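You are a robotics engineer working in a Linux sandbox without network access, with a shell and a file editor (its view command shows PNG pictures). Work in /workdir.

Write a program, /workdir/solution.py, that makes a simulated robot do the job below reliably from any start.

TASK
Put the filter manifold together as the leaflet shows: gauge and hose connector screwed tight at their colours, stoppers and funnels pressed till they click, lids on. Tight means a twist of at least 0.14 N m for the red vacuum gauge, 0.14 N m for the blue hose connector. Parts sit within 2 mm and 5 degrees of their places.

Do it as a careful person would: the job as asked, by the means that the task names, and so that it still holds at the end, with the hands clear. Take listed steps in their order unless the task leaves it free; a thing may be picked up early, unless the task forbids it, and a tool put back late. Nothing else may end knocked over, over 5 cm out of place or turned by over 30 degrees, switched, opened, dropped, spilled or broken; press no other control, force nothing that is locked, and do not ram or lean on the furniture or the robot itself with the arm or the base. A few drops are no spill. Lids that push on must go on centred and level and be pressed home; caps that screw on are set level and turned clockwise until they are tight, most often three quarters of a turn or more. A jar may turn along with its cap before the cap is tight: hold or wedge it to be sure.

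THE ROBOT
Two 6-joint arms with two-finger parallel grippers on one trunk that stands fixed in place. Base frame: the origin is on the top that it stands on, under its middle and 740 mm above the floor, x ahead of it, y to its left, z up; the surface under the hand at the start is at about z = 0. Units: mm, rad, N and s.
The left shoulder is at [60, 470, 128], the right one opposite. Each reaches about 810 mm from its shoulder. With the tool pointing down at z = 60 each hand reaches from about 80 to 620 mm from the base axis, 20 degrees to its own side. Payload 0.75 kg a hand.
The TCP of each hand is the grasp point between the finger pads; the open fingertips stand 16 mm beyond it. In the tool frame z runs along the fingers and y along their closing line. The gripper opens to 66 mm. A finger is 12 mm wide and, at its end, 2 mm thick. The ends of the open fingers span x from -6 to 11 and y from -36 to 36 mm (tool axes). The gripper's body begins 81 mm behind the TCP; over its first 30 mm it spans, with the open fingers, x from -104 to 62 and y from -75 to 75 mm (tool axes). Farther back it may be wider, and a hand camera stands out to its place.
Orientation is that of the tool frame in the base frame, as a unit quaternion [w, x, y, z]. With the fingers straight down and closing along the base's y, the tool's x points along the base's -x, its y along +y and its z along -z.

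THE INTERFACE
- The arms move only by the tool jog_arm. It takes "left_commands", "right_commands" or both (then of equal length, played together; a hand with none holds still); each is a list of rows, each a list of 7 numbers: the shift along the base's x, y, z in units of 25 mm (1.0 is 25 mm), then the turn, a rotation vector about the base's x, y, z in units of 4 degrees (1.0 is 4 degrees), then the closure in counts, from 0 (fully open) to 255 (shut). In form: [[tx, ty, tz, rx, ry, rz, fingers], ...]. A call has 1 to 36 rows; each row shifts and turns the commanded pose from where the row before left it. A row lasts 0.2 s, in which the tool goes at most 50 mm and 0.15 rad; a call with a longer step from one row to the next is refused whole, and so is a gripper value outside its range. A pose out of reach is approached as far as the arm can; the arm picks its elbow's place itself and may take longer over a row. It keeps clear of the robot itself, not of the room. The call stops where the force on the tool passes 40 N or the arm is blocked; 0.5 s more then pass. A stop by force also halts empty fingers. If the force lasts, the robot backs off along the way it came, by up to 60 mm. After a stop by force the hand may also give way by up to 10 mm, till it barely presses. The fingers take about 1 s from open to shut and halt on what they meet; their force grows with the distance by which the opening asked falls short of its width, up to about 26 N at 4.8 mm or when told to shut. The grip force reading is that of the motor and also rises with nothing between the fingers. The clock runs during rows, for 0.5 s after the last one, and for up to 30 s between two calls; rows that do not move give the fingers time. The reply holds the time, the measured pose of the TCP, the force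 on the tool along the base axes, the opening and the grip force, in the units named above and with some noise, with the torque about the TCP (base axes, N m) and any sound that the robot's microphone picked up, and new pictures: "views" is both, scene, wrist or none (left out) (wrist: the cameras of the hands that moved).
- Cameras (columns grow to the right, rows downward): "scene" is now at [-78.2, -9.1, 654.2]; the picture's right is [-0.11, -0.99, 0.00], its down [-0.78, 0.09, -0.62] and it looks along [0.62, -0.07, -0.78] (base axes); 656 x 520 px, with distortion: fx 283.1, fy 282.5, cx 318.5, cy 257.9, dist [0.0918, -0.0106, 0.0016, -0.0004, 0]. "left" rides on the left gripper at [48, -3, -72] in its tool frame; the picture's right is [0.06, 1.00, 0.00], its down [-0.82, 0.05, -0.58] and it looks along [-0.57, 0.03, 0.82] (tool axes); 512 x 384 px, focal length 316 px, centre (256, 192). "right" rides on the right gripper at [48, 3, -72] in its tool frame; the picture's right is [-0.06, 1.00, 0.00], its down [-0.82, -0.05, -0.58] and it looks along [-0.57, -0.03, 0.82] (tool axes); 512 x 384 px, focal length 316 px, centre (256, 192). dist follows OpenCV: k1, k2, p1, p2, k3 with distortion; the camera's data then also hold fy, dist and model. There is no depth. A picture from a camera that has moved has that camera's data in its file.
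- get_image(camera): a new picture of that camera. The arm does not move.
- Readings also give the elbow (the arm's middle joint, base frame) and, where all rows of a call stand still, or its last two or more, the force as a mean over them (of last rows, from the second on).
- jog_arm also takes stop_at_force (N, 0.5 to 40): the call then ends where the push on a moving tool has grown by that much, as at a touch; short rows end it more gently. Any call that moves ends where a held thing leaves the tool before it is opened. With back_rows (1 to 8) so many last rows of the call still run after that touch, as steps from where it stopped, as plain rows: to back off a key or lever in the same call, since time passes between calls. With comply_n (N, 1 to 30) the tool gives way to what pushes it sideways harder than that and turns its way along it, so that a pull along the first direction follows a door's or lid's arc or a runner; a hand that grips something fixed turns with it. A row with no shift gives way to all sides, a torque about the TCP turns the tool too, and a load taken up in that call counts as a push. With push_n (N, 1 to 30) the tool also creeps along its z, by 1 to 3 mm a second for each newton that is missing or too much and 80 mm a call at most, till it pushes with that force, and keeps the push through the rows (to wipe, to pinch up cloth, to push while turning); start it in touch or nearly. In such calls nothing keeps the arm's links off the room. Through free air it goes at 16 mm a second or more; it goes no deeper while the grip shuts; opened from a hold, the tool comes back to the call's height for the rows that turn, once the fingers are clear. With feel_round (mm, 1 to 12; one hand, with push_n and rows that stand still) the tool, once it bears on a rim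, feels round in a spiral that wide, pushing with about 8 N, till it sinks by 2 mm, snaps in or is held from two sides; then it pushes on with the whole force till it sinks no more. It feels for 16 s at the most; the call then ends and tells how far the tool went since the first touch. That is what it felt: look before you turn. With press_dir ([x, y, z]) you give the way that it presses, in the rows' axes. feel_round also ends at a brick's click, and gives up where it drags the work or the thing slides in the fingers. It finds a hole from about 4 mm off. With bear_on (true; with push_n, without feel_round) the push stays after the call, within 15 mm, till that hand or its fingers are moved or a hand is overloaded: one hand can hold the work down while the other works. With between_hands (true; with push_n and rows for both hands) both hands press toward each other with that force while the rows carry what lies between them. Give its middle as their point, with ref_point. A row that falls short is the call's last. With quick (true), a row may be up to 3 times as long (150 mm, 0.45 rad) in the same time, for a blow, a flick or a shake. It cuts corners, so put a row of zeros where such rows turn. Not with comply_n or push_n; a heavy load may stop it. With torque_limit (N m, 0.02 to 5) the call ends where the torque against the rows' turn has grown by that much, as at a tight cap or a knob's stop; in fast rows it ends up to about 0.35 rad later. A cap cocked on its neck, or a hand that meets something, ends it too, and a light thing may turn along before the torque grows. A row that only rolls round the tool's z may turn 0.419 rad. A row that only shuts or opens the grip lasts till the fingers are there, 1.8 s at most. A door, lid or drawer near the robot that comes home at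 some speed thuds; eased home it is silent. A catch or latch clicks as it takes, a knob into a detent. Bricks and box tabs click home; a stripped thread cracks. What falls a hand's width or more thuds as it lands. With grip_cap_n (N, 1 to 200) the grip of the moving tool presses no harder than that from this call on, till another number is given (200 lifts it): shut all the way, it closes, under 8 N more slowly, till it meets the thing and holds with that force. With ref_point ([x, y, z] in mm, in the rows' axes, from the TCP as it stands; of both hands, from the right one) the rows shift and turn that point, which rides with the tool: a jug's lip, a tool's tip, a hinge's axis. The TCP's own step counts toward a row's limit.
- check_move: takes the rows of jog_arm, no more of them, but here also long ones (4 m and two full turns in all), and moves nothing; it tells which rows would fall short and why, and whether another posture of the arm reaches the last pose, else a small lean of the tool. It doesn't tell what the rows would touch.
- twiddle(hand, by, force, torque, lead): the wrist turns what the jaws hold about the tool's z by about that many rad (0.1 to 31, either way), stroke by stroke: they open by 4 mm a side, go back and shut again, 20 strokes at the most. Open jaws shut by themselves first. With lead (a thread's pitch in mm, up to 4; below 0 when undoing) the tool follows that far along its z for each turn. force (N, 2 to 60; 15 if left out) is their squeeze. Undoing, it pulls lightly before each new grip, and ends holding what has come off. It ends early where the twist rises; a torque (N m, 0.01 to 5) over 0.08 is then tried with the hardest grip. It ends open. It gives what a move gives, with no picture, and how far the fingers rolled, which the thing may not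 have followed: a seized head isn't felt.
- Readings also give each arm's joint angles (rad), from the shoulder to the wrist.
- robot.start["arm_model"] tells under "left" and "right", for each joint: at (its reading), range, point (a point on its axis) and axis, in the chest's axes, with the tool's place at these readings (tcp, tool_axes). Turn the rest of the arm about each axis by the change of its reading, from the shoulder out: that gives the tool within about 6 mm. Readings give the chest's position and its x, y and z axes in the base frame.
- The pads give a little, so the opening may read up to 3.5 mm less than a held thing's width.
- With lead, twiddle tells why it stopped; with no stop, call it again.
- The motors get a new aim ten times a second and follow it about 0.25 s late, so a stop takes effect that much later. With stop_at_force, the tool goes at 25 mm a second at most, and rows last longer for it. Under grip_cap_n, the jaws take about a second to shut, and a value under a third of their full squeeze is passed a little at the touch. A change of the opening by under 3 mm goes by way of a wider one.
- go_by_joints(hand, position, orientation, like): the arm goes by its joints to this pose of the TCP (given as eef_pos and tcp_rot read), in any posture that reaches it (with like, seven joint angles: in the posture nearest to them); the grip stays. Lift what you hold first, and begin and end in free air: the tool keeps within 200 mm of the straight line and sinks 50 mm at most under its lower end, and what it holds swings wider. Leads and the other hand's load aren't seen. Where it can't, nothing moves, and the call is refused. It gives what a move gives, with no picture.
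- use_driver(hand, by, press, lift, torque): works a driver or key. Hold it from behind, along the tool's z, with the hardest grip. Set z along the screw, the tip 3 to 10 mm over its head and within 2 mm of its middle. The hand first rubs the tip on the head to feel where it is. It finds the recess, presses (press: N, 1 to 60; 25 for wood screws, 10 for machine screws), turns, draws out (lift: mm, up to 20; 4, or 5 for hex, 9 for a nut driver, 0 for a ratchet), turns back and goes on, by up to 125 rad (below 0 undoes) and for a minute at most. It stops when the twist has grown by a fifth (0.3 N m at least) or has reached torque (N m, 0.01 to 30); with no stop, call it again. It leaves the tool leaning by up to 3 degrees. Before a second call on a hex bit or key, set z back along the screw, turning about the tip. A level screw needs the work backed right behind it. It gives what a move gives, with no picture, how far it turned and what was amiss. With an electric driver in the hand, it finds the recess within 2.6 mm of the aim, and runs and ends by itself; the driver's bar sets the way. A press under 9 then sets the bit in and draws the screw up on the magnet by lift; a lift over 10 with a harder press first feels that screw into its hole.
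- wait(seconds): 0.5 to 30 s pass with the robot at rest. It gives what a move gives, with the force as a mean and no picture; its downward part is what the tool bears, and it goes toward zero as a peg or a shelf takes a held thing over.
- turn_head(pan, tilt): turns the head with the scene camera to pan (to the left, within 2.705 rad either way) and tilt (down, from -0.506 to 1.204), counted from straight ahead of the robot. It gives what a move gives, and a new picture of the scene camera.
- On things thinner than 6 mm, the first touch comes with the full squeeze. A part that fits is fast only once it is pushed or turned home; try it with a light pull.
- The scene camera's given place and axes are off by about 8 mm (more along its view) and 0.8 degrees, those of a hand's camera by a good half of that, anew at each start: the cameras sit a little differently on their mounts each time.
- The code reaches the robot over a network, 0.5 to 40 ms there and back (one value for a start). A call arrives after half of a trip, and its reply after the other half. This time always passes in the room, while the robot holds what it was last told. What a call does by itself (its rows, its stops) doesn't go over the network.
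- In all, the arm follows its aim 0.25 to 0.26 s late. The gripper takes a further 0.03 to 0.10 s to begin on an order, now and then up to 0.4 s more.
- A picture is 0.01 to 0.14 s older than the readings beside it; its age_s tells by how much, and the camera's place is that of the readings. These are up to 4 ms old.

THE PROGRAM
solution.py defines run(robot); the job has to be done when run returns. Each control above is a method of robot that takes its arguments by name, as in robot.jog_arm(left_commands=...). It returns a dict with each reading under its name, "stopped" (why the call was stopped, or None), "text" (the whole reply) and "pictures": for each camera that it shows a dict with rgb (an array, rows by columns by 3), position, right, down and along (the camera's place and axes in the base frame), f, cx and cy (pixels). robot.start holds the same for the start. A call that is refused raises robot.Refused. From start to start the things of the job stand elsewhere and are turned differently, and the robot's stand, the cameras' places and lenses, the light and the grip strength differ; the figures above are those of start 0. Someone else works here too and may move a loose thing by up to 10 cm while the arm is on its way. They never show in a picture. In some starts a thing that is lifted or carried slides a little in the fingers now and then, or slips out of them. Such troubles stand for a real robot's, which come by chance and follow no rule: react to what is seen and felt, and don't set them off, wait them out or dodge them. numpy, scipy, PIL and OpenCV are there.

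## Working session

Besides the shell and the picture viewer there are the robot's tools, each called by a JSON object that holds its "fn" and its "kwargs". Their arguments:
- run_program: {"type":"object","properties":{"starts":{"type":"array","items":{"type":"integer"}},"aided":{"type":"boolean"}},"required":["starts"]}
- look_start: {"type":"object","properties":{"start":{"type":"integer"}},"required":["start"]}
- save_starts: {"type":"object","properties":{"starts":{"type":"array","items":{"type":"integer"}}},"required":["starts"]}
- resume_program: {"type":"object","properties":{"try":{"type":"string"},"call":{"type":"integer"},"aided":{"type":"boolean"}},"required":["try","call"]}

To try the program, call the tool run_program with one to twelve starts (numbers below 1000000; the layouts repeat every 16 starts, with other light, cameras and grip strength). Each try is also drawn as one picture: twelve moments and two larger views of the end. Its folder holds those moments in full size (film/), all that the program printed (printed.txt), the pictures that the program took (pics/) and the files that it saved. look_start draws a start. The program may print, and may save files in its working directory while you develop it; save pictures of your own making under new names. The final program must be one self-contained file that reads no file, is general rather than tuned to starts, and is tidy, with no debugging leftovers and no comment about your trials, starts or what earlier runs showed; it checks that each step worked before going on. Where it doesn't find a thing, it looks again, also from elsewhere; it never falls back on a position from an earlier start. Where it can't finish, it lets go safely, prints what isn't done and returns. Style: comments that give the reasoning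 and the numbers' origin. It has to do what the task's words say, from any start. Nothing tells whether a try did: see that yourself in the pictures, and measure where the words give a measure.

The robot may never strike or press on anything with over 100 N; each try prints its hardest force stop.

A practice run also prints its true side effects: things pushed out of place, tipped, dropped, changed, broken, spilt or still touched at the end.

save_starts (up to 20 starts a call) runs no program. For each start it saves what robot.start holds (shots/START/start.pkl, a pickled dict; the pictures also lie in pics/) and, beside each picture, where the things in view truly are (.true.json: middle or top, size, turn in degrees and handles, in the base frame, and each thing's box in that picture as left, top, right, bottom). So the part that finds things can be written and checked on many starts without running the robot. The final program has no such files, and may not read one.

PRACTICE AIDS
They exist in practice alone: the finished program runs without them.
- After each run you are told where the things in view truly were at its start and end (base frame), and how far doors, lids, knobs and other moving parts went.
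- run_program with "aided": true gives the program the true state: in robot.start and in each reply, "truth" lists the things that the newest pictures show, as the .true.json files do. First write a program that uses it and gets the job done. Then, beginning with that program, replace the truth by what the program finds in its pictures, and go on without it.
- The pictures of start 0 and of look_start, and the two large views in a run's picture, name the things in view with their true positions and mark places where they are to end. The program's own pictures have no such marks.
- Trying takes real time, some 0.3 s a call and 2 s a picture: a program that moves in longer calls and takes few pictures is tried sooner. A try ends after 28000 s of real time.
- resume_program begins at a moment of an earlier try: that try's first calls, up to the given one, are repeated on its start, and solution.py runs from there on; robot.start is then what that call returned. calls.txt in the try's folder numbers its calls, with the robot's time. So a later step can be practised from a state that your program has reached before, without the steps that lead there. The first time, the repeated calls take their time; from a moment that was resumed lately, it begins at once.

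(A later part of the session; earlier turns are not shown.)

View /workdir/tmp/a.png

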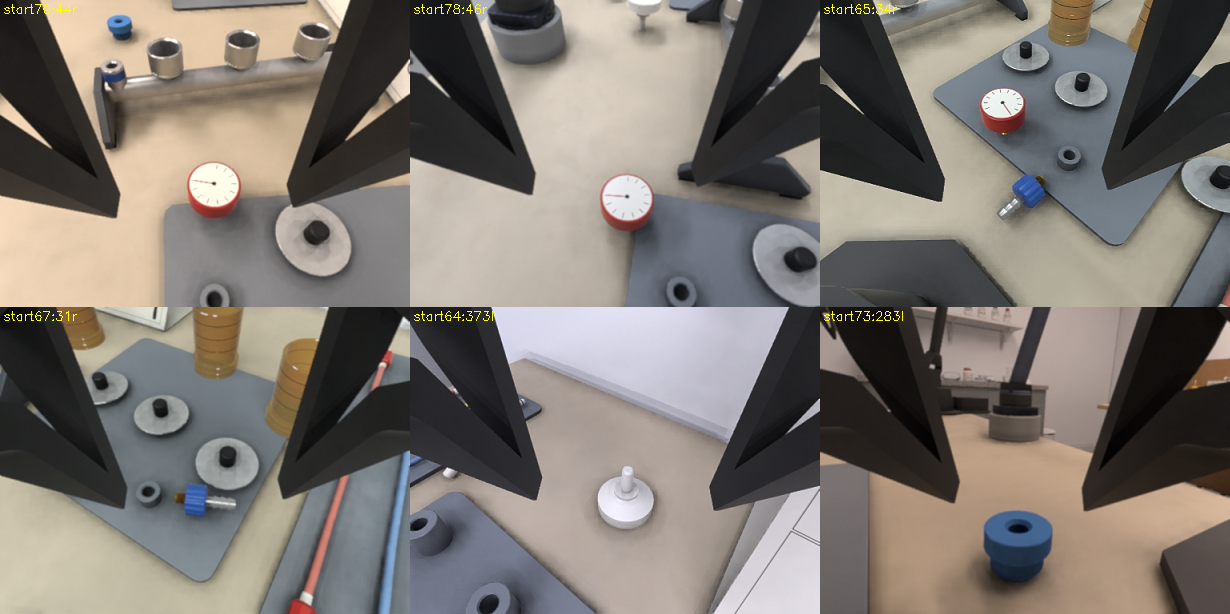

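```bash
cd /workdir/dev; wc -l src/*; cat src/10_geometry* src/20_shapes* src/25_parts*
```

```text
   99 src/10_geometry.py
  141 src/20_shapes.py
   44 src/25_parts.py
  172 src/30_vision.py
  124 src/35_finding.py
  272 src/40_arm.py
   89 src/50_plan.py
  304 src/60_bench.py
  477 src/70_job.py
 1722 total
"""Puts the filter manifold together.

Units are mm, rad and N. Poses are 4 x 4 matrices in the base frame. A small motion is six
numbers: a shift, then a turn about the origin of the thing that moves, both along the base axes.
"""
import contextlib
import functools
import itertools
from collections import namedtuple

import cv2
import numpy as np

rad = np.radians
norm = np.linalg.norm
UP = np.array([0.0, 0.0, 1.0])


# ---------------------------------------------------------------- poses

def unit(v):
    return v / (norm(v, axis=-1, keepdims=True) + 1e-12)


def cross(a, b):
    return a[..., [1, 2, 0]] * b[..., [2, 0, 1]] - a[..., [2, 0, 1]] * b[..., [1, 2, 0]]


def rot(*vector):
    return cv2.Rodrigues(np.array(vector, float))[0]


def rotvec(R):
    return cv2.Rodrigues(R)[0].ravel()


def angle(a, b):
    return float(np.arccos(np.clip(unit(a) @ unit(b), -1, 1)))


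def pose(p=(0, 0, 0), R=np.eye(3)):
    T = np.eye(4)
    T[:3, :3], T[:3, 3] = R, p
    return T


def inv(T):
    return pose(-T[:3, 3] @ T[:3, :3], T[:3, :3].T)


def apply(T, P):
    return np.asarray(P, float) @ T[:3, :3].T + T[:3, 3]


def nudge(T, d):
    return pose(T[:3, 3] + d[:3], rot(*d[3:]) @ T[:3, :3])


def gap(A, B):
    """The small motion that takes B to A."""
    return np.r_[A[:3, 3] - B[:3, 3], rotvec(A[:3, :3] @ B[:3, :3].T)]


def shifted(T, d):
    return pose(T[:3, 3] + d, T[:3, :3])


def bearing(v):
    return np.arctan2(v[1], v[0])


def flattened(T):
    """The nearest pose that stands flat on the table."""
    return pose(T[:3, 3] * (1, 1, 0), rot(0, 0, bearing(T[:3, 0])))


def lever(r):
    """Turns a small motion about one point into the same motion about the point r farther on."""
    L = np.eye(6)
    L[:3, 3:] = [[0, r[2], -r[1]], [-r[2], 0, r[0]], [r[1], -r[0], 0]]
    return L


def doubt(shift, turn, about=(0, 0, 0)):
    """Covariance of a pose, from standard errors of its shift and of its turn about a point."""
    L = lever(-np.asarray(about, float))
    return L @ np.diag(np.r_[np.ones(3) * shift, np.ones(3) * turn] ** 2) @ L.T


def from_quaternion(q):
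    q = unit(np.array(q, float))
    return rot(*unit(q[1:]) * 2 * np.arctan2(norm(q[1:]), q[0]))


def to_quaternion(R):
    v = rotvec(R)
    return [float(x) for x in (np.cos(norm(v) / 2), *unit(v) * np.sin(norm(v) / 2))]


# ---------------------------------------------------------------- shapes

class Lathe:
    """A solid of revolution about z.

    A row of the profile is (r, z, weight of the circle there, weight of the outline from there to
    the next row). It runs out along the bottom, up the outside and in along the top. The weights
    say how well these edges show in a picture.
    """

    def __init__(self, *profile):
        rows = np.array(profile, float)
        self.rz, self.circles, self.outlines = rows[:, :2], rows[:, 2], rows[:-1, 3]
        self.step = np.diff(self.rz, axis=0)
        self.normal = unit(self.step[:, ::-1] * [1, -1])
        self.corner = unit(np.r_[self.normal[:1], self.normal] + np.r_[self.normal, self.normal[-1:]])
        turn = np.arange(24) * np.pi / 12
        ring = np.c_[np.cos(turn), np.sin(turn), 0 * turn]
        rings = [r * ring + z * UP for r, z in self.rz]
        self.hulls = [np.r_[a, b] for a, b, n in zip(rings, rings[1:], self.normal) if n[0] > 0.05]
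        self.points = np.concatenate(self.hulls)

    def edges(self, eye, spacing):
        """Rows of (point, tangent, outward normal, weight) along the edges that eye may see."""
        def placed(turn, rz, normal, tangent, weight):
            out = np.c_[np.cos(turn), np.sin(turn), 0 * turn]
            along = cross(UP, out) if tangent is None else tangent[0] * out + tangent[1] * UP
            return np.c_[rz[:, :1] * out + rz[:, 1:] * UP, along, normal[0] * out + normal[1] * UP,
                         0 * turn + weight]
        rows = [np.zeros((0, 10))]
        for i in np.flatnonzero(self.circles):
            count = max(10, int(2 * np.pi * self.rz[i, 0] / spacing))
            turn = np.arange(count) * 2 * np.pi / count
            rows.append(placed(turn, self.rz[i:i + 1], self.corner[i], None, self.circles[i]))
        for i in np.flatnonzero(self.outlines):
            n, count = self.normal[i], max(1, int(norm(self.step[i]) / spacing))
            grazing = (n @ self.rz[i] - n[1] * eye[2]) / (n[0] * norm(eye[:2]) + 1e-9)
            if abs(grazing) < 0.98:
                turn = np.arctan2(eye[1], eye[0]) + np.repeat([-1, 1], count) * np.arccos(grazing)
                rz = self.rz[i] + np.tile(np.arange(count) + 0.5, 2)[:, None] / count * self.step[i]
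                rows.append(placed(turn, rz, n, unit(self.step[i]), self.outlines[i]))
        return np.concatenate(rows)

    def hides(self, eye, P):
        """For each point: does the ray from eye meet one of the profile's cones before it?"""
        d, z0 = P - eye, self.rz[:-1, 1]
        rise = np.where(abs(self.step[:, 1]) < 1e-3, 1e-3, self.step[:, 1])
        slope = self.step[:, 0] / rise
        r, dr = self.rz[:-1, 0] + slope * (eye[2] - z0), slope * d[:, 2:]
        a = (d[:, :2] ** 2).sum(1)[:, None] - dr ** 2 + 1e-9
        b, c = (d[:, :2] @ eye[:2])[:, None] - r * dr, eye[:2] @ eye[:2] - r * r
        square = b * b - a * c
        t = (-b + np.sqrt(abs(square)) * np.array([-1, 1])[:, None, None]) / a
        share = (eye[2] + t * d[:, 2:] - z0) / rise
        return ((square > 0) & (t > 0) & (t < 1) & (share >= 0) & (share <= 1)).any((0, 2))


class Prism:
    """A convex solid between two polygons. The edges along the sides in `plain` are not used."""

    def __init__(self, A, B, plain=()):
        A, B, count = np.array(A, float), np.array(B, float), len(A)
        self.points = np.r_[A, B]
        self.hulls = [self.points]
        sides = [(i, (i + 1) % count) for i in range(count)]
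        faces = [A, B] + [np.array([A[i], A[j], B[j], B[i]]) for i, j in sides]
        middles = np.array([f.mean(0) for f in faces])
        normals = unit(np.array([cross(f[2] - f[0], f[3] - f[1]) for f in faces]))
        self.normal = normals * np.sign(((middles - self.points.mean(0)) * normals).sum(1))[:, None]
        self.offset = (middles * self.normal).sum(1)
        self.lines = [(A[j], B[j], 2 + i, 2 + j) for i, j in sides]
        self.lines += [(P[i], P[j], k, 2 + i) for i, j in sides if i not in plain for k, P in enumerate((A, B))]

    def edges(self, eye, spacing):
        front, rows = self.normal @ eye > self.offset, [np.zeros((0, 10))]
        for a, b, i, j in self.lines:
            if front[i] != front[j]:
                count = max(1, int(norm(b - a) / spacing))
                rest = np.r_[unit(b - a), unit(self.normal[i] + self.normal[j]), 1]
                rows.append(np.c_[a + (np.arange(count)[:, None] + 0.5) / count * (b - a), np.tile(rest, (count, 1))])
        return np.concatenate(rows)

    def hides(self, eye, P):
        rate = (P - eye) @ self.normal.T + 1e-9
        t = (self.offset - self.normal @ eye) / rate
        return np.where(rate < 0, t, 0).max(1) < np.where(rate > 0, t, 1).min(1).clip(max=1)


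def box(x, y, z):
    return [(x[0], y[0], z), (x[1], y[0], z), (x[1], y[1], z), (x[0], y[1], z)]


# All sizes below were measured by fitting these outlines to close pictures from many sides.
# A model is a list of (solid, its pose in the model). A part's origin is the middle of its bottom.
CUP_X, PORT_X = (-82.8, 0.0, 82.8), 138.3        # along the manifold, from its red to its blue end
CUP = Lathe((0, 47.4, 0, 0), (14, 49.4, 0, 0), (18, 51.4, .5, 1), (18, 75, 1, 0), (16.6, 75, 0, 0),
            (15, 73.9, 1, 0), (15, 54, 0, 0), (0, 54, 0, 0))
PORT = Lathe((0, 36, 0, 0), (11.1, 36, 0, 0), (11.1, 49.4, 1, 1), (11.1, 59.2, 1, 0), (11.1, 62, 1, 0),
             (6.1, 62, 0, 0), (5.4, 61.3, 1, 0), (5.4, 50, 0, 0), (0, 50, 0, 0))
TUBE = Lathe((0, -150, 0, 0), (12.5, -150, 0, 0), (12.5, -125, 0, .5), (12.5, 125, 0, 0), (12.5, 150, 0, 0),
             (0, 150, 0, 0))
FOOT = Prism(*([(x, *yz) for yz in ((-60, 3), (60, 3), (60, 13.5), (20, 47.5), (-20, 47.5), (-60, 13.5))]
               for x in (-4.5, 4.5)), plain=[0])
MANIFOLD = ([(CUP, pose((x, 0, 0))) for x in CUP_X] + [(PORT, pose((s * PORT_X, 0, 0))) for s in (-1, 1)]
            + [(FOOT, pose((s * 156.5, 0, 0))) for s in (-1, 1)] + [(TUBE, pose((0, 0, 30), rot(0, np.pi / 2, 0)))])

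# The leaflet's board leans back by 30 degrees. Its origin is the middle of its foot.
BOARD = [(Prism(box((0, 3), (-214, 214), 0), box((0, 3), (-214, 214), 297)), pose(R=rot(0, rad(30), 0)))]

SHAPES = dict(
    gauge=Lathe((0, 0, 0, 0), (3.5, 0, 0, 0), (4.5, 1, .5, 1), (4.5, 10, 0, 0), (8.7, 10, .5, .5), (8.7, 22.3, 0, 0),
                (19.9, 22.3, 0, 0), (21, 23.4, 1, 1), (21, 40.9, 1, 0), (19.9, 42, 0, 0), (18.9, 42, 1, 0),
                (0, 42, 0, 0)),
    connector=Lathe((0, 0, 0, 0), (3.4, 0, .7, 0), (4.4, 1, 0, 1), (4.4, 9.5, 0, 0), (12.8, 9.5, 1, 1),
                    (12.8, 25, 1, 0), (4, 25, 0, 0), (5.2, 28.5, 0, .6), (5.2, 43, 0, .6), (4.1, 49.7, 1.5, 0),
                    (0, 49.7, 0, 0)),
    stopper=Lathe((0, 0, 0, 0), (12, 0, .5, 1), (14.55, 3.4, .5, 1), (14.55, 14.6, 0, 0), (18, 14.6, 1, 1),
                  (18, 25, 1, 0), (7.35, 25, 1, 0), (5.3, 23.2, 1, 0), (5.3, 1, 0, 0), (0, 1, 0, 0)),
    base=Lathe((0, 0, 0, 0), (3.9, 0, 0, 0), (4.9, 1, .5, 1), (4.9, 25, 0, 0), (10.8, 25, 1, 1), (10.8, 28.6, 0, 1),
               (26, 38, 1, 1), (26, 50.5, 1, 0), (23.7, 50.5, 1, 0), (23.4, 46, .5, 0), (0, 46, 0, 0)),
    frit=Lathe((0, 0, 0, 0), (21.5, 0, 0, 0), (22, 1.5, 1, 1), (22, 9, 1, 0), (0, 9, 0, 0)),
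    funnel=Lathe((26.5, 0, 0, 0), (30, 0, 1, 1), (30, 14.7, .5, 0), (27.4, 14.8, 0, 1), (29.1, 78, 1, 0),
                 (26.6, 78, 1, 0), (25, 14, 0, 0), (26.5, 0, 0, 0)),
    lid=Lathe((0, 0, 0, 0), (24, 0, 0, 0), (24, 6, 0, 0), (30, 6, 0, 0), (30, 8.5, 1, 0), (7.9, 9.6, 1, 1),
              (7.9, 23.5, 1, 0), (6.5, 25, .5, 0), (0, 25, 0, 0)))

# A finger in the tool frame, with its tip's inner face at y = 0: a wedge, and the bow behind it.
TIP_X, TIP_Z = 4.6, 15.4                          # the middle of the tip's edge
FINGER = Prism(box((-0.4, 9.6), (-0.07, 1.67), TIP_Z), box((-20.25, 20.6), (5.4, 26), -40))
BOW = Prism(box((-20, 23), (5, 22), -37), box((-25, 31), (6, 27), -52))


def fingers(opening):
    mirrors = [np.diag([1.0, s, 1, 1]) @ pose((0, opening / 2, 0)) for s in (-1, 1)]
    return [(solid, T) for T in mirrors for solid in (FINGER, BOW)]


def moved(model, T):
    return [(solid, T @ S) for solid, S in model]


# ---------------------------------------------------------------- the parts

# width: the diameter that is gripped; height: where that is on the axis; depth: how far the fingertips go past it.
# seat: the height of its bottom over the table when it is home; entry: how much higher it first meets its seat.
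# push: the force reading that shows it to be down; latches: how many clicks its stack has given once it is home.
# leans: in degrees, how it lies when it has fallen over; bulk: cylinders (radius, from z, to z) that hold it.
# marks: its coloured pieces (tint, from z, to z, the share of their picture that surely shows the tint).
Kind = namedtuple("Kind", "width height depth seat entry push latches leans bulk marks")
KINDS = dict(                                      # in the leaflet's order
    gauge=Kind(42, 33, 6, 52.7, 9.3, 8, 0, (90, 55), [(9, 0, 22), (21, 22, 42)], [("red", 23, 42, .1)]),
    connector=Kind(25.6, 18, 5, 52.5, 9.5, 8, 0, (90, 70, 110), [(5, 0, 50), (13, 10, 25)],
                   [("blue", 10, 25, .85), ("amber", 0, 9, .3)]),
    stopper=Kind(36, 22, 3.5, 61.7, 13, 9, 1, (75,), [(15, 0, 15), (18, 15, 25)], [("blue", 0, 25, .8)]),
    base=Kind(52, 45, 6, 60.7, 26.5, 9, 1, (60,), [(5, 0, 25), (18, 25, 34), (26, 34, 50.5)], [("white", 0, 51, .1)]),
    frit=Kind(44, 7.5, 2.5, 106.5, 5, 7, 1, (), [(22, 0, 9)], [("white", 0, 9, .3)]),
    funnel=Kind(57.6, 66, 6, 103.5, 8, 9, 2, (90,), [(30, 0, 78)], [("amber", 0, 78, .25)]),
    lid=Kind(15.8, 18.5, 5, 173.8, 7.2, 9, 2, (), [(30, 0, 9.5), (8, 9, 25)], [("dark", 10, 25, .5)]))
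SEATS = dict({kind: CUP_X for kind in KINDS}, gauge=(-PORT_X,), connector=(PORT_X,))
THREADED = dict(gauge=31, connector=18)           # where they are gripped for screwing


class Part:
    """A part and its pose: in the base frame if loose, in the tool's if held, in the manifold's if fitted."""

    def __init__(self, kind, T, cov=None):
        self.kind, self.pose, self.cov = kind, T, cov

    def model(self, T=None):
        return [(SHAPES[self.kind], self.pose if T is None else T)]

    def middle(self):
        return apply(self.pose, KINDS[self.kind].height * UP)

    def doubt(self, shift, turn):
        return doubt(shift, turn, self.middle() - self.pose[:3, 3])


def lying(kind, place, lean, turn):
    """The pose of a part that rests at a place, with its axis leaning toward the compass direction `turn`."""
    R = rot(0, 0, turn) @ rot(0, lean, 0)
    middle = np.mean(KINDS[kind].marks[0][1:3]) * R[:, 2]          # of its main colour, by which it is found
    return pose(np.r_[(place - middle)[:2], place[2] - (SHAPES[kind].points @ R[2]).min()], R)
```

```bash
cd /workdir/dev; cat src/30_vision* src/35_finding*
```

```text
# ---------------------------------------------------------------- fitting outlines to pictures

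Fit = namedtuple("Fit", "pose cov quality count")


def camera_pose(picture):
    u, _, v = np.linalg.svd(np.array([picture["right"], picture["down"], picture["along"]], float).T)
    return pose(picture["position"], u @ v)


class View:
    """A picture, the pose it was taken from, and the places in it that something else hides."""

    def __init__(self, picture, T):
        self.pose, self.dist = T, picture.get("dist")
        self.f = np.array([picture["f"], picture.get("fy", picture["f"])])
        self.centre = np.array([picture["cx"], picture["cy"]]) - 0.5     # counted from a pixel's middle
        self.image = cv2.GaussianBlur(picture["rgb"].astype(np.float32), (0, 0), 0.6)
        self.size = np.array(self.image.shape[1::-1])
        self.hidden = np.zeros(self.image.shape[:2], bool)
        self.screens = []                          # solids in the base frame that may stand in the way
        self.field = None

    def project(self, P):
        X = (P - self.pose[:3, 3]) @ self.pose[:3, :3]
        u = (X[..., :2] / np.maximum(X[..., 2:], 1)).clip(-8, 8)
        if self.dist is not None:
            k1, k2, p1, p2, k3 = self.dist
            x, y = u[..., 0], u[..., 1]
            r2 = np.minimum(x * x + y * y, 3)                # the lens model holds inside the picture only
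            k = 1 + r2 * (k1 + r2 * (k2 + r2 * k3))
            u = np.stack([x * k + 2 * p1 * x * y + p2 * (r2 + 2 * x * x),
                          y * k + 2 * p2 * x * y + p1 * (r2 + 2 * y * y)], -1)
        return u * self.f + self.centre

    def at(self, image, uv, outside=0):
        """The image's values at these places."""
        i = uv.round().astype(int)
        inside = ((i > 2) & (i < self.size - 3)).all(-1)
        values = image[i[..., 1] * inside, i[..., 0] * inside]
        values[~inside] = outside
        return values

    def shadow(self, model, margin=0):
        """Where the model covers the picture, widened by a margin in pixels."""
        mask = np.zeros(self.hidden.shape, np.uint8)
        for solid, T in model:
            for hull in solid.hulls:
                cv2.fillConvexPoly(mask, cv2.convexHull(self.project(apply(T, hull)).round().astype(np.int32)), 1)
        return cv2.dilate(mask, np.ones((2 * margin + 1,) * 2, np.uint8)) > 0

    def outline(self, model, T, hidden):
        """Points on the model's visible edges, about 5 px apart: place and tangent in the model, and weight."""
        eye = apply(inv(T), self.pose[:3, 3])
        rows = []
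        for solid, S in model:
            local = apply(inv(S), eye)
            e = solid.edges(local, 5 * norm(local - solid.points.mean(0)) / self.f[0])
            rows.append(np.c_[apply(S, e[:, :3]), e[:, 3:6] @ S[:3, :3].T, e[:, 6:9] @ S[:3, :3].T, e[:, 9]])
        e = np.concatenate(rows)
        e = e[~self.at(hidden, self.project(apply(T, e[:, :3])), True)]
        for solid, S in model + moved(self.screens, inv(T)):
            e = e[~solid.hides(apply(inv(S), eye), apply(inv(S), e[:, :3] + 0.15 * e[:, 6:9]))]
        return e[:, :3], e[:, 3:6], e[:, 9]

    def linearise(self, points, tangents, T):
        """The points' places in the picture, the edges' normals, and how the places follow a small motion."""
        P = apply(T, points)
        uv = self.project(P)
        J = np.stack([self.project(P + 0.1 * axis) - uv for axis in np.eye(3)], -1) / 0.1
        t = unit(np.einsum("nij,nj->ni", J, tangents @ T[:3, :3].T))
        return uv, t[:, ::-1] * [1, -1], np.concatenate([J, cross((P - T[:3, 3])[:, None], J)], -1)

    def nearest_edges(self, uv, n, reach):
        """Looks along each normal for an edge: its distance in pixels, and its strength from 0 to 1."""
        s = np.arange(-reach - 1, reach + 1.01, 0.5)
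        line = uv[:, None] + s[:, None] * n[:, None]
        colours = sum(cv2.remap(self.image, (line + k * (n[:, None, ::-1] * [1, -1])).astype(np.float32), None,
                                cv2.INTER_LINEAR, borderMode=cv2.BORDER_REPLICATE) for k in (-1, 0, 1))
        g = norm(colours[:, 2:] - colours[:, :-2], axis=2) / (3 * np.sqrt(3))       # grey levels per pixel
        peak = (g[:, 1:-1] > g[:, :-2]) & (g[:, 1:-1] >= g[:, 2:])
        score = peak * np.minimum(g[:, 1:-1], 25) * np.exp(-(s[2:-2] / reach) ** 2)
        i, j = np.arange(len(g)), score.argmax(1) + 1
        a, b, c = g[i, j - 1], g[i, j], g[i, j + 1]
        found = score.max(1) > 0
        return found * (s[j + 1] + 0.25 * (a - c) / np.minimum(a - 2 * b + c, -1e-6)), found * np.minimum(b / 6, 1)

    def agreement(self, uv, n, weights, reach):
        """For each shift of up to `reach` pixels: how well the picture's edges run along the outline."""
        if self.field is None:
            soft = cv2.GaussianBlur(self.image, (0, 0), 1.0)
            gx, gy = cv2.Sobel(soft, -1, 1, 0) / 8, cv2.Sobel(soft, -1, 0, 1) / 8
            xx, xy, yy = (gx * gx).mean(2), (gx * gy).mean(2), (gy * gy).mean(2)
            gain = np.minimum(np.sqrt(xx + yy) / 6, 1) / (xx + yy + 1e-6) * ~self.hidden
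            # Twice the edge's direction, so that it doesn't matter which side is the brighter one.
            self.field = [np.pad(part * gain, 120) for part in (xx - yy, 2 * xy)]
        total = np.zeros((2 * reach + 1,) * 2, np.float32)
        places = uv.round().astype(int).clip(-30, self.size + 29) + 120
        for (x, y), a, b in zip(places.tolist(), (weights * (n[:, 0] ** 2 - n[:, 1] ** 2)).tolist(),
                                (weights * 2 * n[:, 0] * n[:, 1]).tolist()):
            window = np.s_[y - reach:y + reach + 1, x - reach:x + reach + 1]
            total += a * self.field[0][window] + b * self.field[1][window]
        return total / weights.sum()

    def likeliest(self, model, poses, reach, count):
        """The few of these poses whose outlines suit the picture best when shifted by up to `reach` mm."""
        scored = []
        for T in poses:
            points, tangents, weights = self.outline(model, T, self.hidden)
            if len(points) >= 12:
                uv, n, J = self.linearise(points, tangents, T)
                drift = J.mean(0)[:, :2]           # the thing slides on the table
                pixels = int(min(reach * norm(drift, 2), 60))
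                score = self.agreement(uv, n, weights, pixels)
                shift = np.array(np.unravel_index(score.argmax(), score.shape))[::-1] - pixels
                scored.append((score.max(), shifted(T, np.r_[np.linalg.lstsq(drift, shift, rcond=None)[0], 0])))
        return [T for _, T in sorted(scored, key=lambda s: -s[0])[:count]]

    def fit(self, model, T0, cov, hidden=None):
        """The model's pose that suits the picture best, given that it is near T0 with this covariance."""
        hidden = self.hidden if hidden is None else hidden
        points, tangents, weights = self.outline(model, T0, hidden)
        best, best_score = Fit(T0, cov, 0.0, 0), -np.inf
        if len(points) < 12:
            return best
        prior = np.linalg.inv(cov)
        uv, n, J = self.linearise(points, tangents, T0)
        # The doubt splits into a shift of the whole outline, which is searched through, and a change
        # of its form, which is sampled.
        drift = J.mean(0)
        drift_cov = drift @ cov @ drift.T + np.eye(2)
        gain = cov @ drift.T @ np.linalg.inv(drift_cov)
        form_cov = cov - gain @ drift @ cov
        across = np.einsum("ni,nij->nj", n, J)
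        blur = np.sqrt(np.einsum("ni,ij,nj->n", across, form_cov, across).mean())
        reach = int(min(3 * np.sqrt(drift_cov.diagonal().max()) + 1, 90))
        shifts = np.stack(np.meshgrid(*[np.arange(-reach, reach + 1)] * 2), -1)
        penalty = 0.006 * np.einsum("abi,ij,abj->ab", shifts, np.linalg.inv(drift_cov), shifts)
        draws = np.random.default_rng(0).multivariate_normal(np.zeros(6), form_cov, int(min(1 + 2 * blur ** 2, 40)))
        draws[0] = 0
        some, starts = np.s_[::1 + len(points) // 160], []
        for d in draws:
            for _ in range(1 + (reach > 25)):      # a long shift changes the form too, so it is searched again
                uv, n, _ = self.linearise(points[some], tangents[some], nudge(T0, d))
                score = self.agreement(uv, n, weights[some], reach) - penalty
                d = d + gain @ shifts.reshape(-1, 2)[score.argmax()]
            starts.append((score.max(), d))
        for _, d in sorted(starts, key=lambda s: -s[0])[:4]:
            fit = self.refine(model, nudge(T0, d), T0, prior, hidden, blur)
            d = gap(fit.pose, T0)
            score = fit.quality - 0.004 * d @ prior @ d
            if score > best_score:
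                best, best_score = fit, score
        return best

    def refine(self, model, T, T0, prior, hidden, blur):
        reaches = [6, 4] * int(blur > 2.5) + [4, 3, 3, 2, 2, 2]
        for k, reach in enumerate(reaches):
            if k in (0, len(reaches) - 3):
                points, tangents, weights = self.outline(model, T, hidden)
                if len(points) < 12:
                    return Fit(T0, np.linalg.inv(prior), 0.0, 0)
            uv, n, J = self.linearise(points, tangents, T)
            across = np.einsum("ni,nij->nj", n, J)
            offset, strength = self.nearest_edges(uv, n, reach)
            # An edge is good to 0.35 px, but neighbours err alike: at most 60 count as independent.
            w = weights * strength / (1 + (offset / (0.4 * reach)) ** 2) * min(1, 60 / len(uv)) / 0.35 ** 2
            cov = np.linalg.inv(across.T * w @ across + prior)
            T = nudge(T, cov @ (across.T @ (w * offset) - prior @ gap(T, T0)))
        return Fit(T, cov, float(np.average(strength * np.exp(-(offset / 0.8) ** 2), weights=weights)), len(uv))


# ---------------------------------------------------------------- finding things by colour

CELL = 3.0                                        # the table's top within the arms' reach, as a grid
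TABLE = np.stack(np.meshgrid(np.arange(-30, 750, CELL), np.arange(-690, 690, CELL), 0.0, indexing="ij"), -1)[:, :, 0]
# For each tint: the height and radius of the patch that a part shows of it, and the least score that counts.
PATCHES = dict(red=(30, 18, .15), blue=(20, 13, .15), amber=(40, 36, .3), dark=(22, 7, .45), white=(30, 20, .35))


def ramp(x, low, high):
    return np.clip((x - low) / (high - low), 0, 1)


@functools.lru_cache(4)
def tints(view):
    """For each colour that things are told by: how well each pixel suits it, from 0 to 1.

    Light and cameras differ, so colours are taken as ratios to the wooden table, which is the warmer
    half of the light pixels on its top. Against it stoppers are 1.1 bluer in ln(red / blue), funnels
    0.5 warmer, and white parts 0.28 brighter in ln(blue).
    """
    logs = np.log(view.image + 5)
    top = view.at(logs, view.project(TABLE[35:190:3, 80:-80:3].reshape(-1, 3)))
    warm = top[:, 0] - top[:, 2]
    light = (top[:, 1] > 4.2) & (abs(warm) < 0.4)
    wood = np.median(top[light & (warm >= np.median(warm[light]))], 0) if light.sum() > 20 else np.log([169, 160, 143])
    r, g, b = (logs - wood).transpose(2, 0, 1)
    lit = ramp(g, -2.2, -1.8)                      # black has no colour
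    return dict(blue=ramp(b - r, 0.6, 0.85) * lit, red=ramp(r - g, 0.3, 0.5) * lit,
                amber=ramp(r - b, 0.15, 0.3) * ramp(g - b, 0.08, 0.2) * lit,
                white=ramp(b, 0.05, 0.18) * ramp(b - r, 0.45, 0.3), dark=ramp(g, -0.6, -1.1),
                wood=ramp(abs(r - b), 0.14, 0.08) * ramp(g, -0.45, -0.3))


def from_above(view, image, height):
    """An image as seen from straight above, for things at this height."""
    return view.at(image, view.project(TABLE + height * UP)).astype(np.float32)


def disc_mean(image, radius):
    size = 2 * int(round(radius / CELL)) + 1
    disc = cv2.getStructuringElement(cv2.MORPH_ELLIPSE, (size, size)).astype(np.float32)
    return cv2.filter2D(image, -1, disc / disc.sum())


def peaks(score, radius, least):
    """Scores and grid places of the local maxima, best first."""
    size = 2 * int(radius / CELL) + 1
    score = cv2.GaussianBlur(score, (0, 0), 1.0)
    found = np.argwhere((score == cv2.dilate(score, np.ones((size, size), np.uint8))) & (score > least))
    return sorted(((float(score[i, j]), (i, j)) for i, j in found), reverse=True)


def spots(view, tint, height, radius, least):
    """Round patches of a tint with little of it around them: their scores and places."""
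    image = from_above(view, tint, height)
    score = (disc_mean(image, radius) - disc_mean(image, 2 * radius)) * 4 / 3       # the disc less the ring
    return [(s, TABLE[cell] + height * UP) for s, cell in peaks(score, 20, least)]


def find_manifold(view):
    """Five dark things in a row, the feet and the cups' holes, give guesses; the outline decides."""
    dark = tints(view)["dark"]
    low, high = from_above(view, dark, 15), from_above(view, dark, 70)
    foot, beside, hole = disc_mean(low, 3), disc_mean(low, 9), disc_mean(high, 9) - disc_mean(high, 27)
    turns, scores = rad(np.arange(0, 180, 4)), []
    for turn in turns:
        def there(image, x, y):
            return np.roll(image, -(rot(0, 0, turn)[:2, :2] @ (x, y) / CELL).round().astype(int), (0, 1))
        feet = [np.mean([there(foot, s * 156, y) - there(beside, s * 190, y) for y in (-45, -25, 25, 45)], 0)
                for s in (-1, 1)]
        holes = [there(hole, x, 0) for x in CUP_X]
        scores.append(sum(feet) + np.minimum(*feet) + sum(holes) + np.min(holes, 0))
    guesses = [pose(TABLE[cell], rot(0, 0, turns[np.argmax([s[cell] for s in scores])]))
               for _, cell in peaks(np.max(scores, 0), 20, 0.3)[:5]]
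    fits = [view.fit(MANIFOLD, T, doubt((8, 8, 8), (0.015, 0.015, 0.05))) for T in guesses]
    return max(fits, key=lambda fit: fit.quality, default=None)


def find_board(view):
    """The board with the leaflet, which stands at the back of the table and faces the robot."""
    poses = [pose((x, y, 0), rot(0, 0, turn)) for x in range(400, 701, 50) for y in range(-300, 301, 50)
             for turn in (-0.08, 0, 0.08)]
    fits = [view.fit(BOARD, T, doubt((12, 12, 6), (0.015, 0.03, 0.04))) for T in view.likeliest(BOARD, poses, 28, 4)]
    return max(fits, key=lambda fit: fit.quality, default=None)


Piece = namedtuple("Piece", "hulls")


def colouring(view, kind, T):
    """From 0 to 1: whether the part's coloured pieces show their tints, as far as they are in sight."""
    result = 1.0
    for tint, low, high, share in KINDS[kind].marks:
        piece, rest = (view.shadow([(Piece([h for h in SHAPES[kind].hulls if (low < h[:, 2].mean() < high) == own]), T)])
                       for own in (True, False))
        seen = piece & ~rest & ~view.hidden
        if seen.sum() > 30:
            result *= min(tints(view)[tint][seen].mean() / share, 1)
    return result


def credit(view, kind, fit):
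    """How sure it is that a part is where it was expected. Colour counts less here: the hand shades what is near."""
    return fit.quality * (0.6 + 0.4 * colouring(view, kind, fit.pose))


def identify(views, kind, place):
    """The likeliest pose of a part that rests near this place, and a score. One view alone leaves its lean in doubt."""
    model, best = [(SHAPES[kind], pose())], (0.0, None)
    ground = place * (1, 1, 0) + (9 if kind == "frit" else 3) * UP   # table or 6 mm tray; frits lie on 12 mm posts
    # Leans in degrees, headings to try, guesses to keep, doubt in the lean, and a handicap for being less likely.
    ways = (((0,), 1, 1, 0.008, 0), ((13,), 6, 2, 0.08, 0.04), (KINDS[kind].leans, 24, 3, 0.08, 0.02),
            ((180,) * (kind != "frit"), 1, 1, 0.03, 0.15))
    for (first, second), (leans, headings, keep, slack, handicap) in itertools.product((views, views[::-1]), ways):
        poses = [lying(kind, ground, rad(lean), 2 * np.pi * k / headings) for lean in leans for k in range(headings)]
        for T in first.likeliest(model, poses, 30, keep):
            part = Part(kind, T)
            fit = first.fit(model, T, part.doubt((3, 3, 5), slack))
            fits = [fit := view.fit(model, fit.pose, fit.cov + part.doubt(1.2, 0.008)) for view in (second, first)]
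            score = np.mean([f.quality * colouring(v, kind, f.pose) for v, f in zip((second, first), fits)]) - handicap
            best = max(best, (score, Part(kind, fit.pose, fit.cov)), key=lambda b: b[0])
    return best
```

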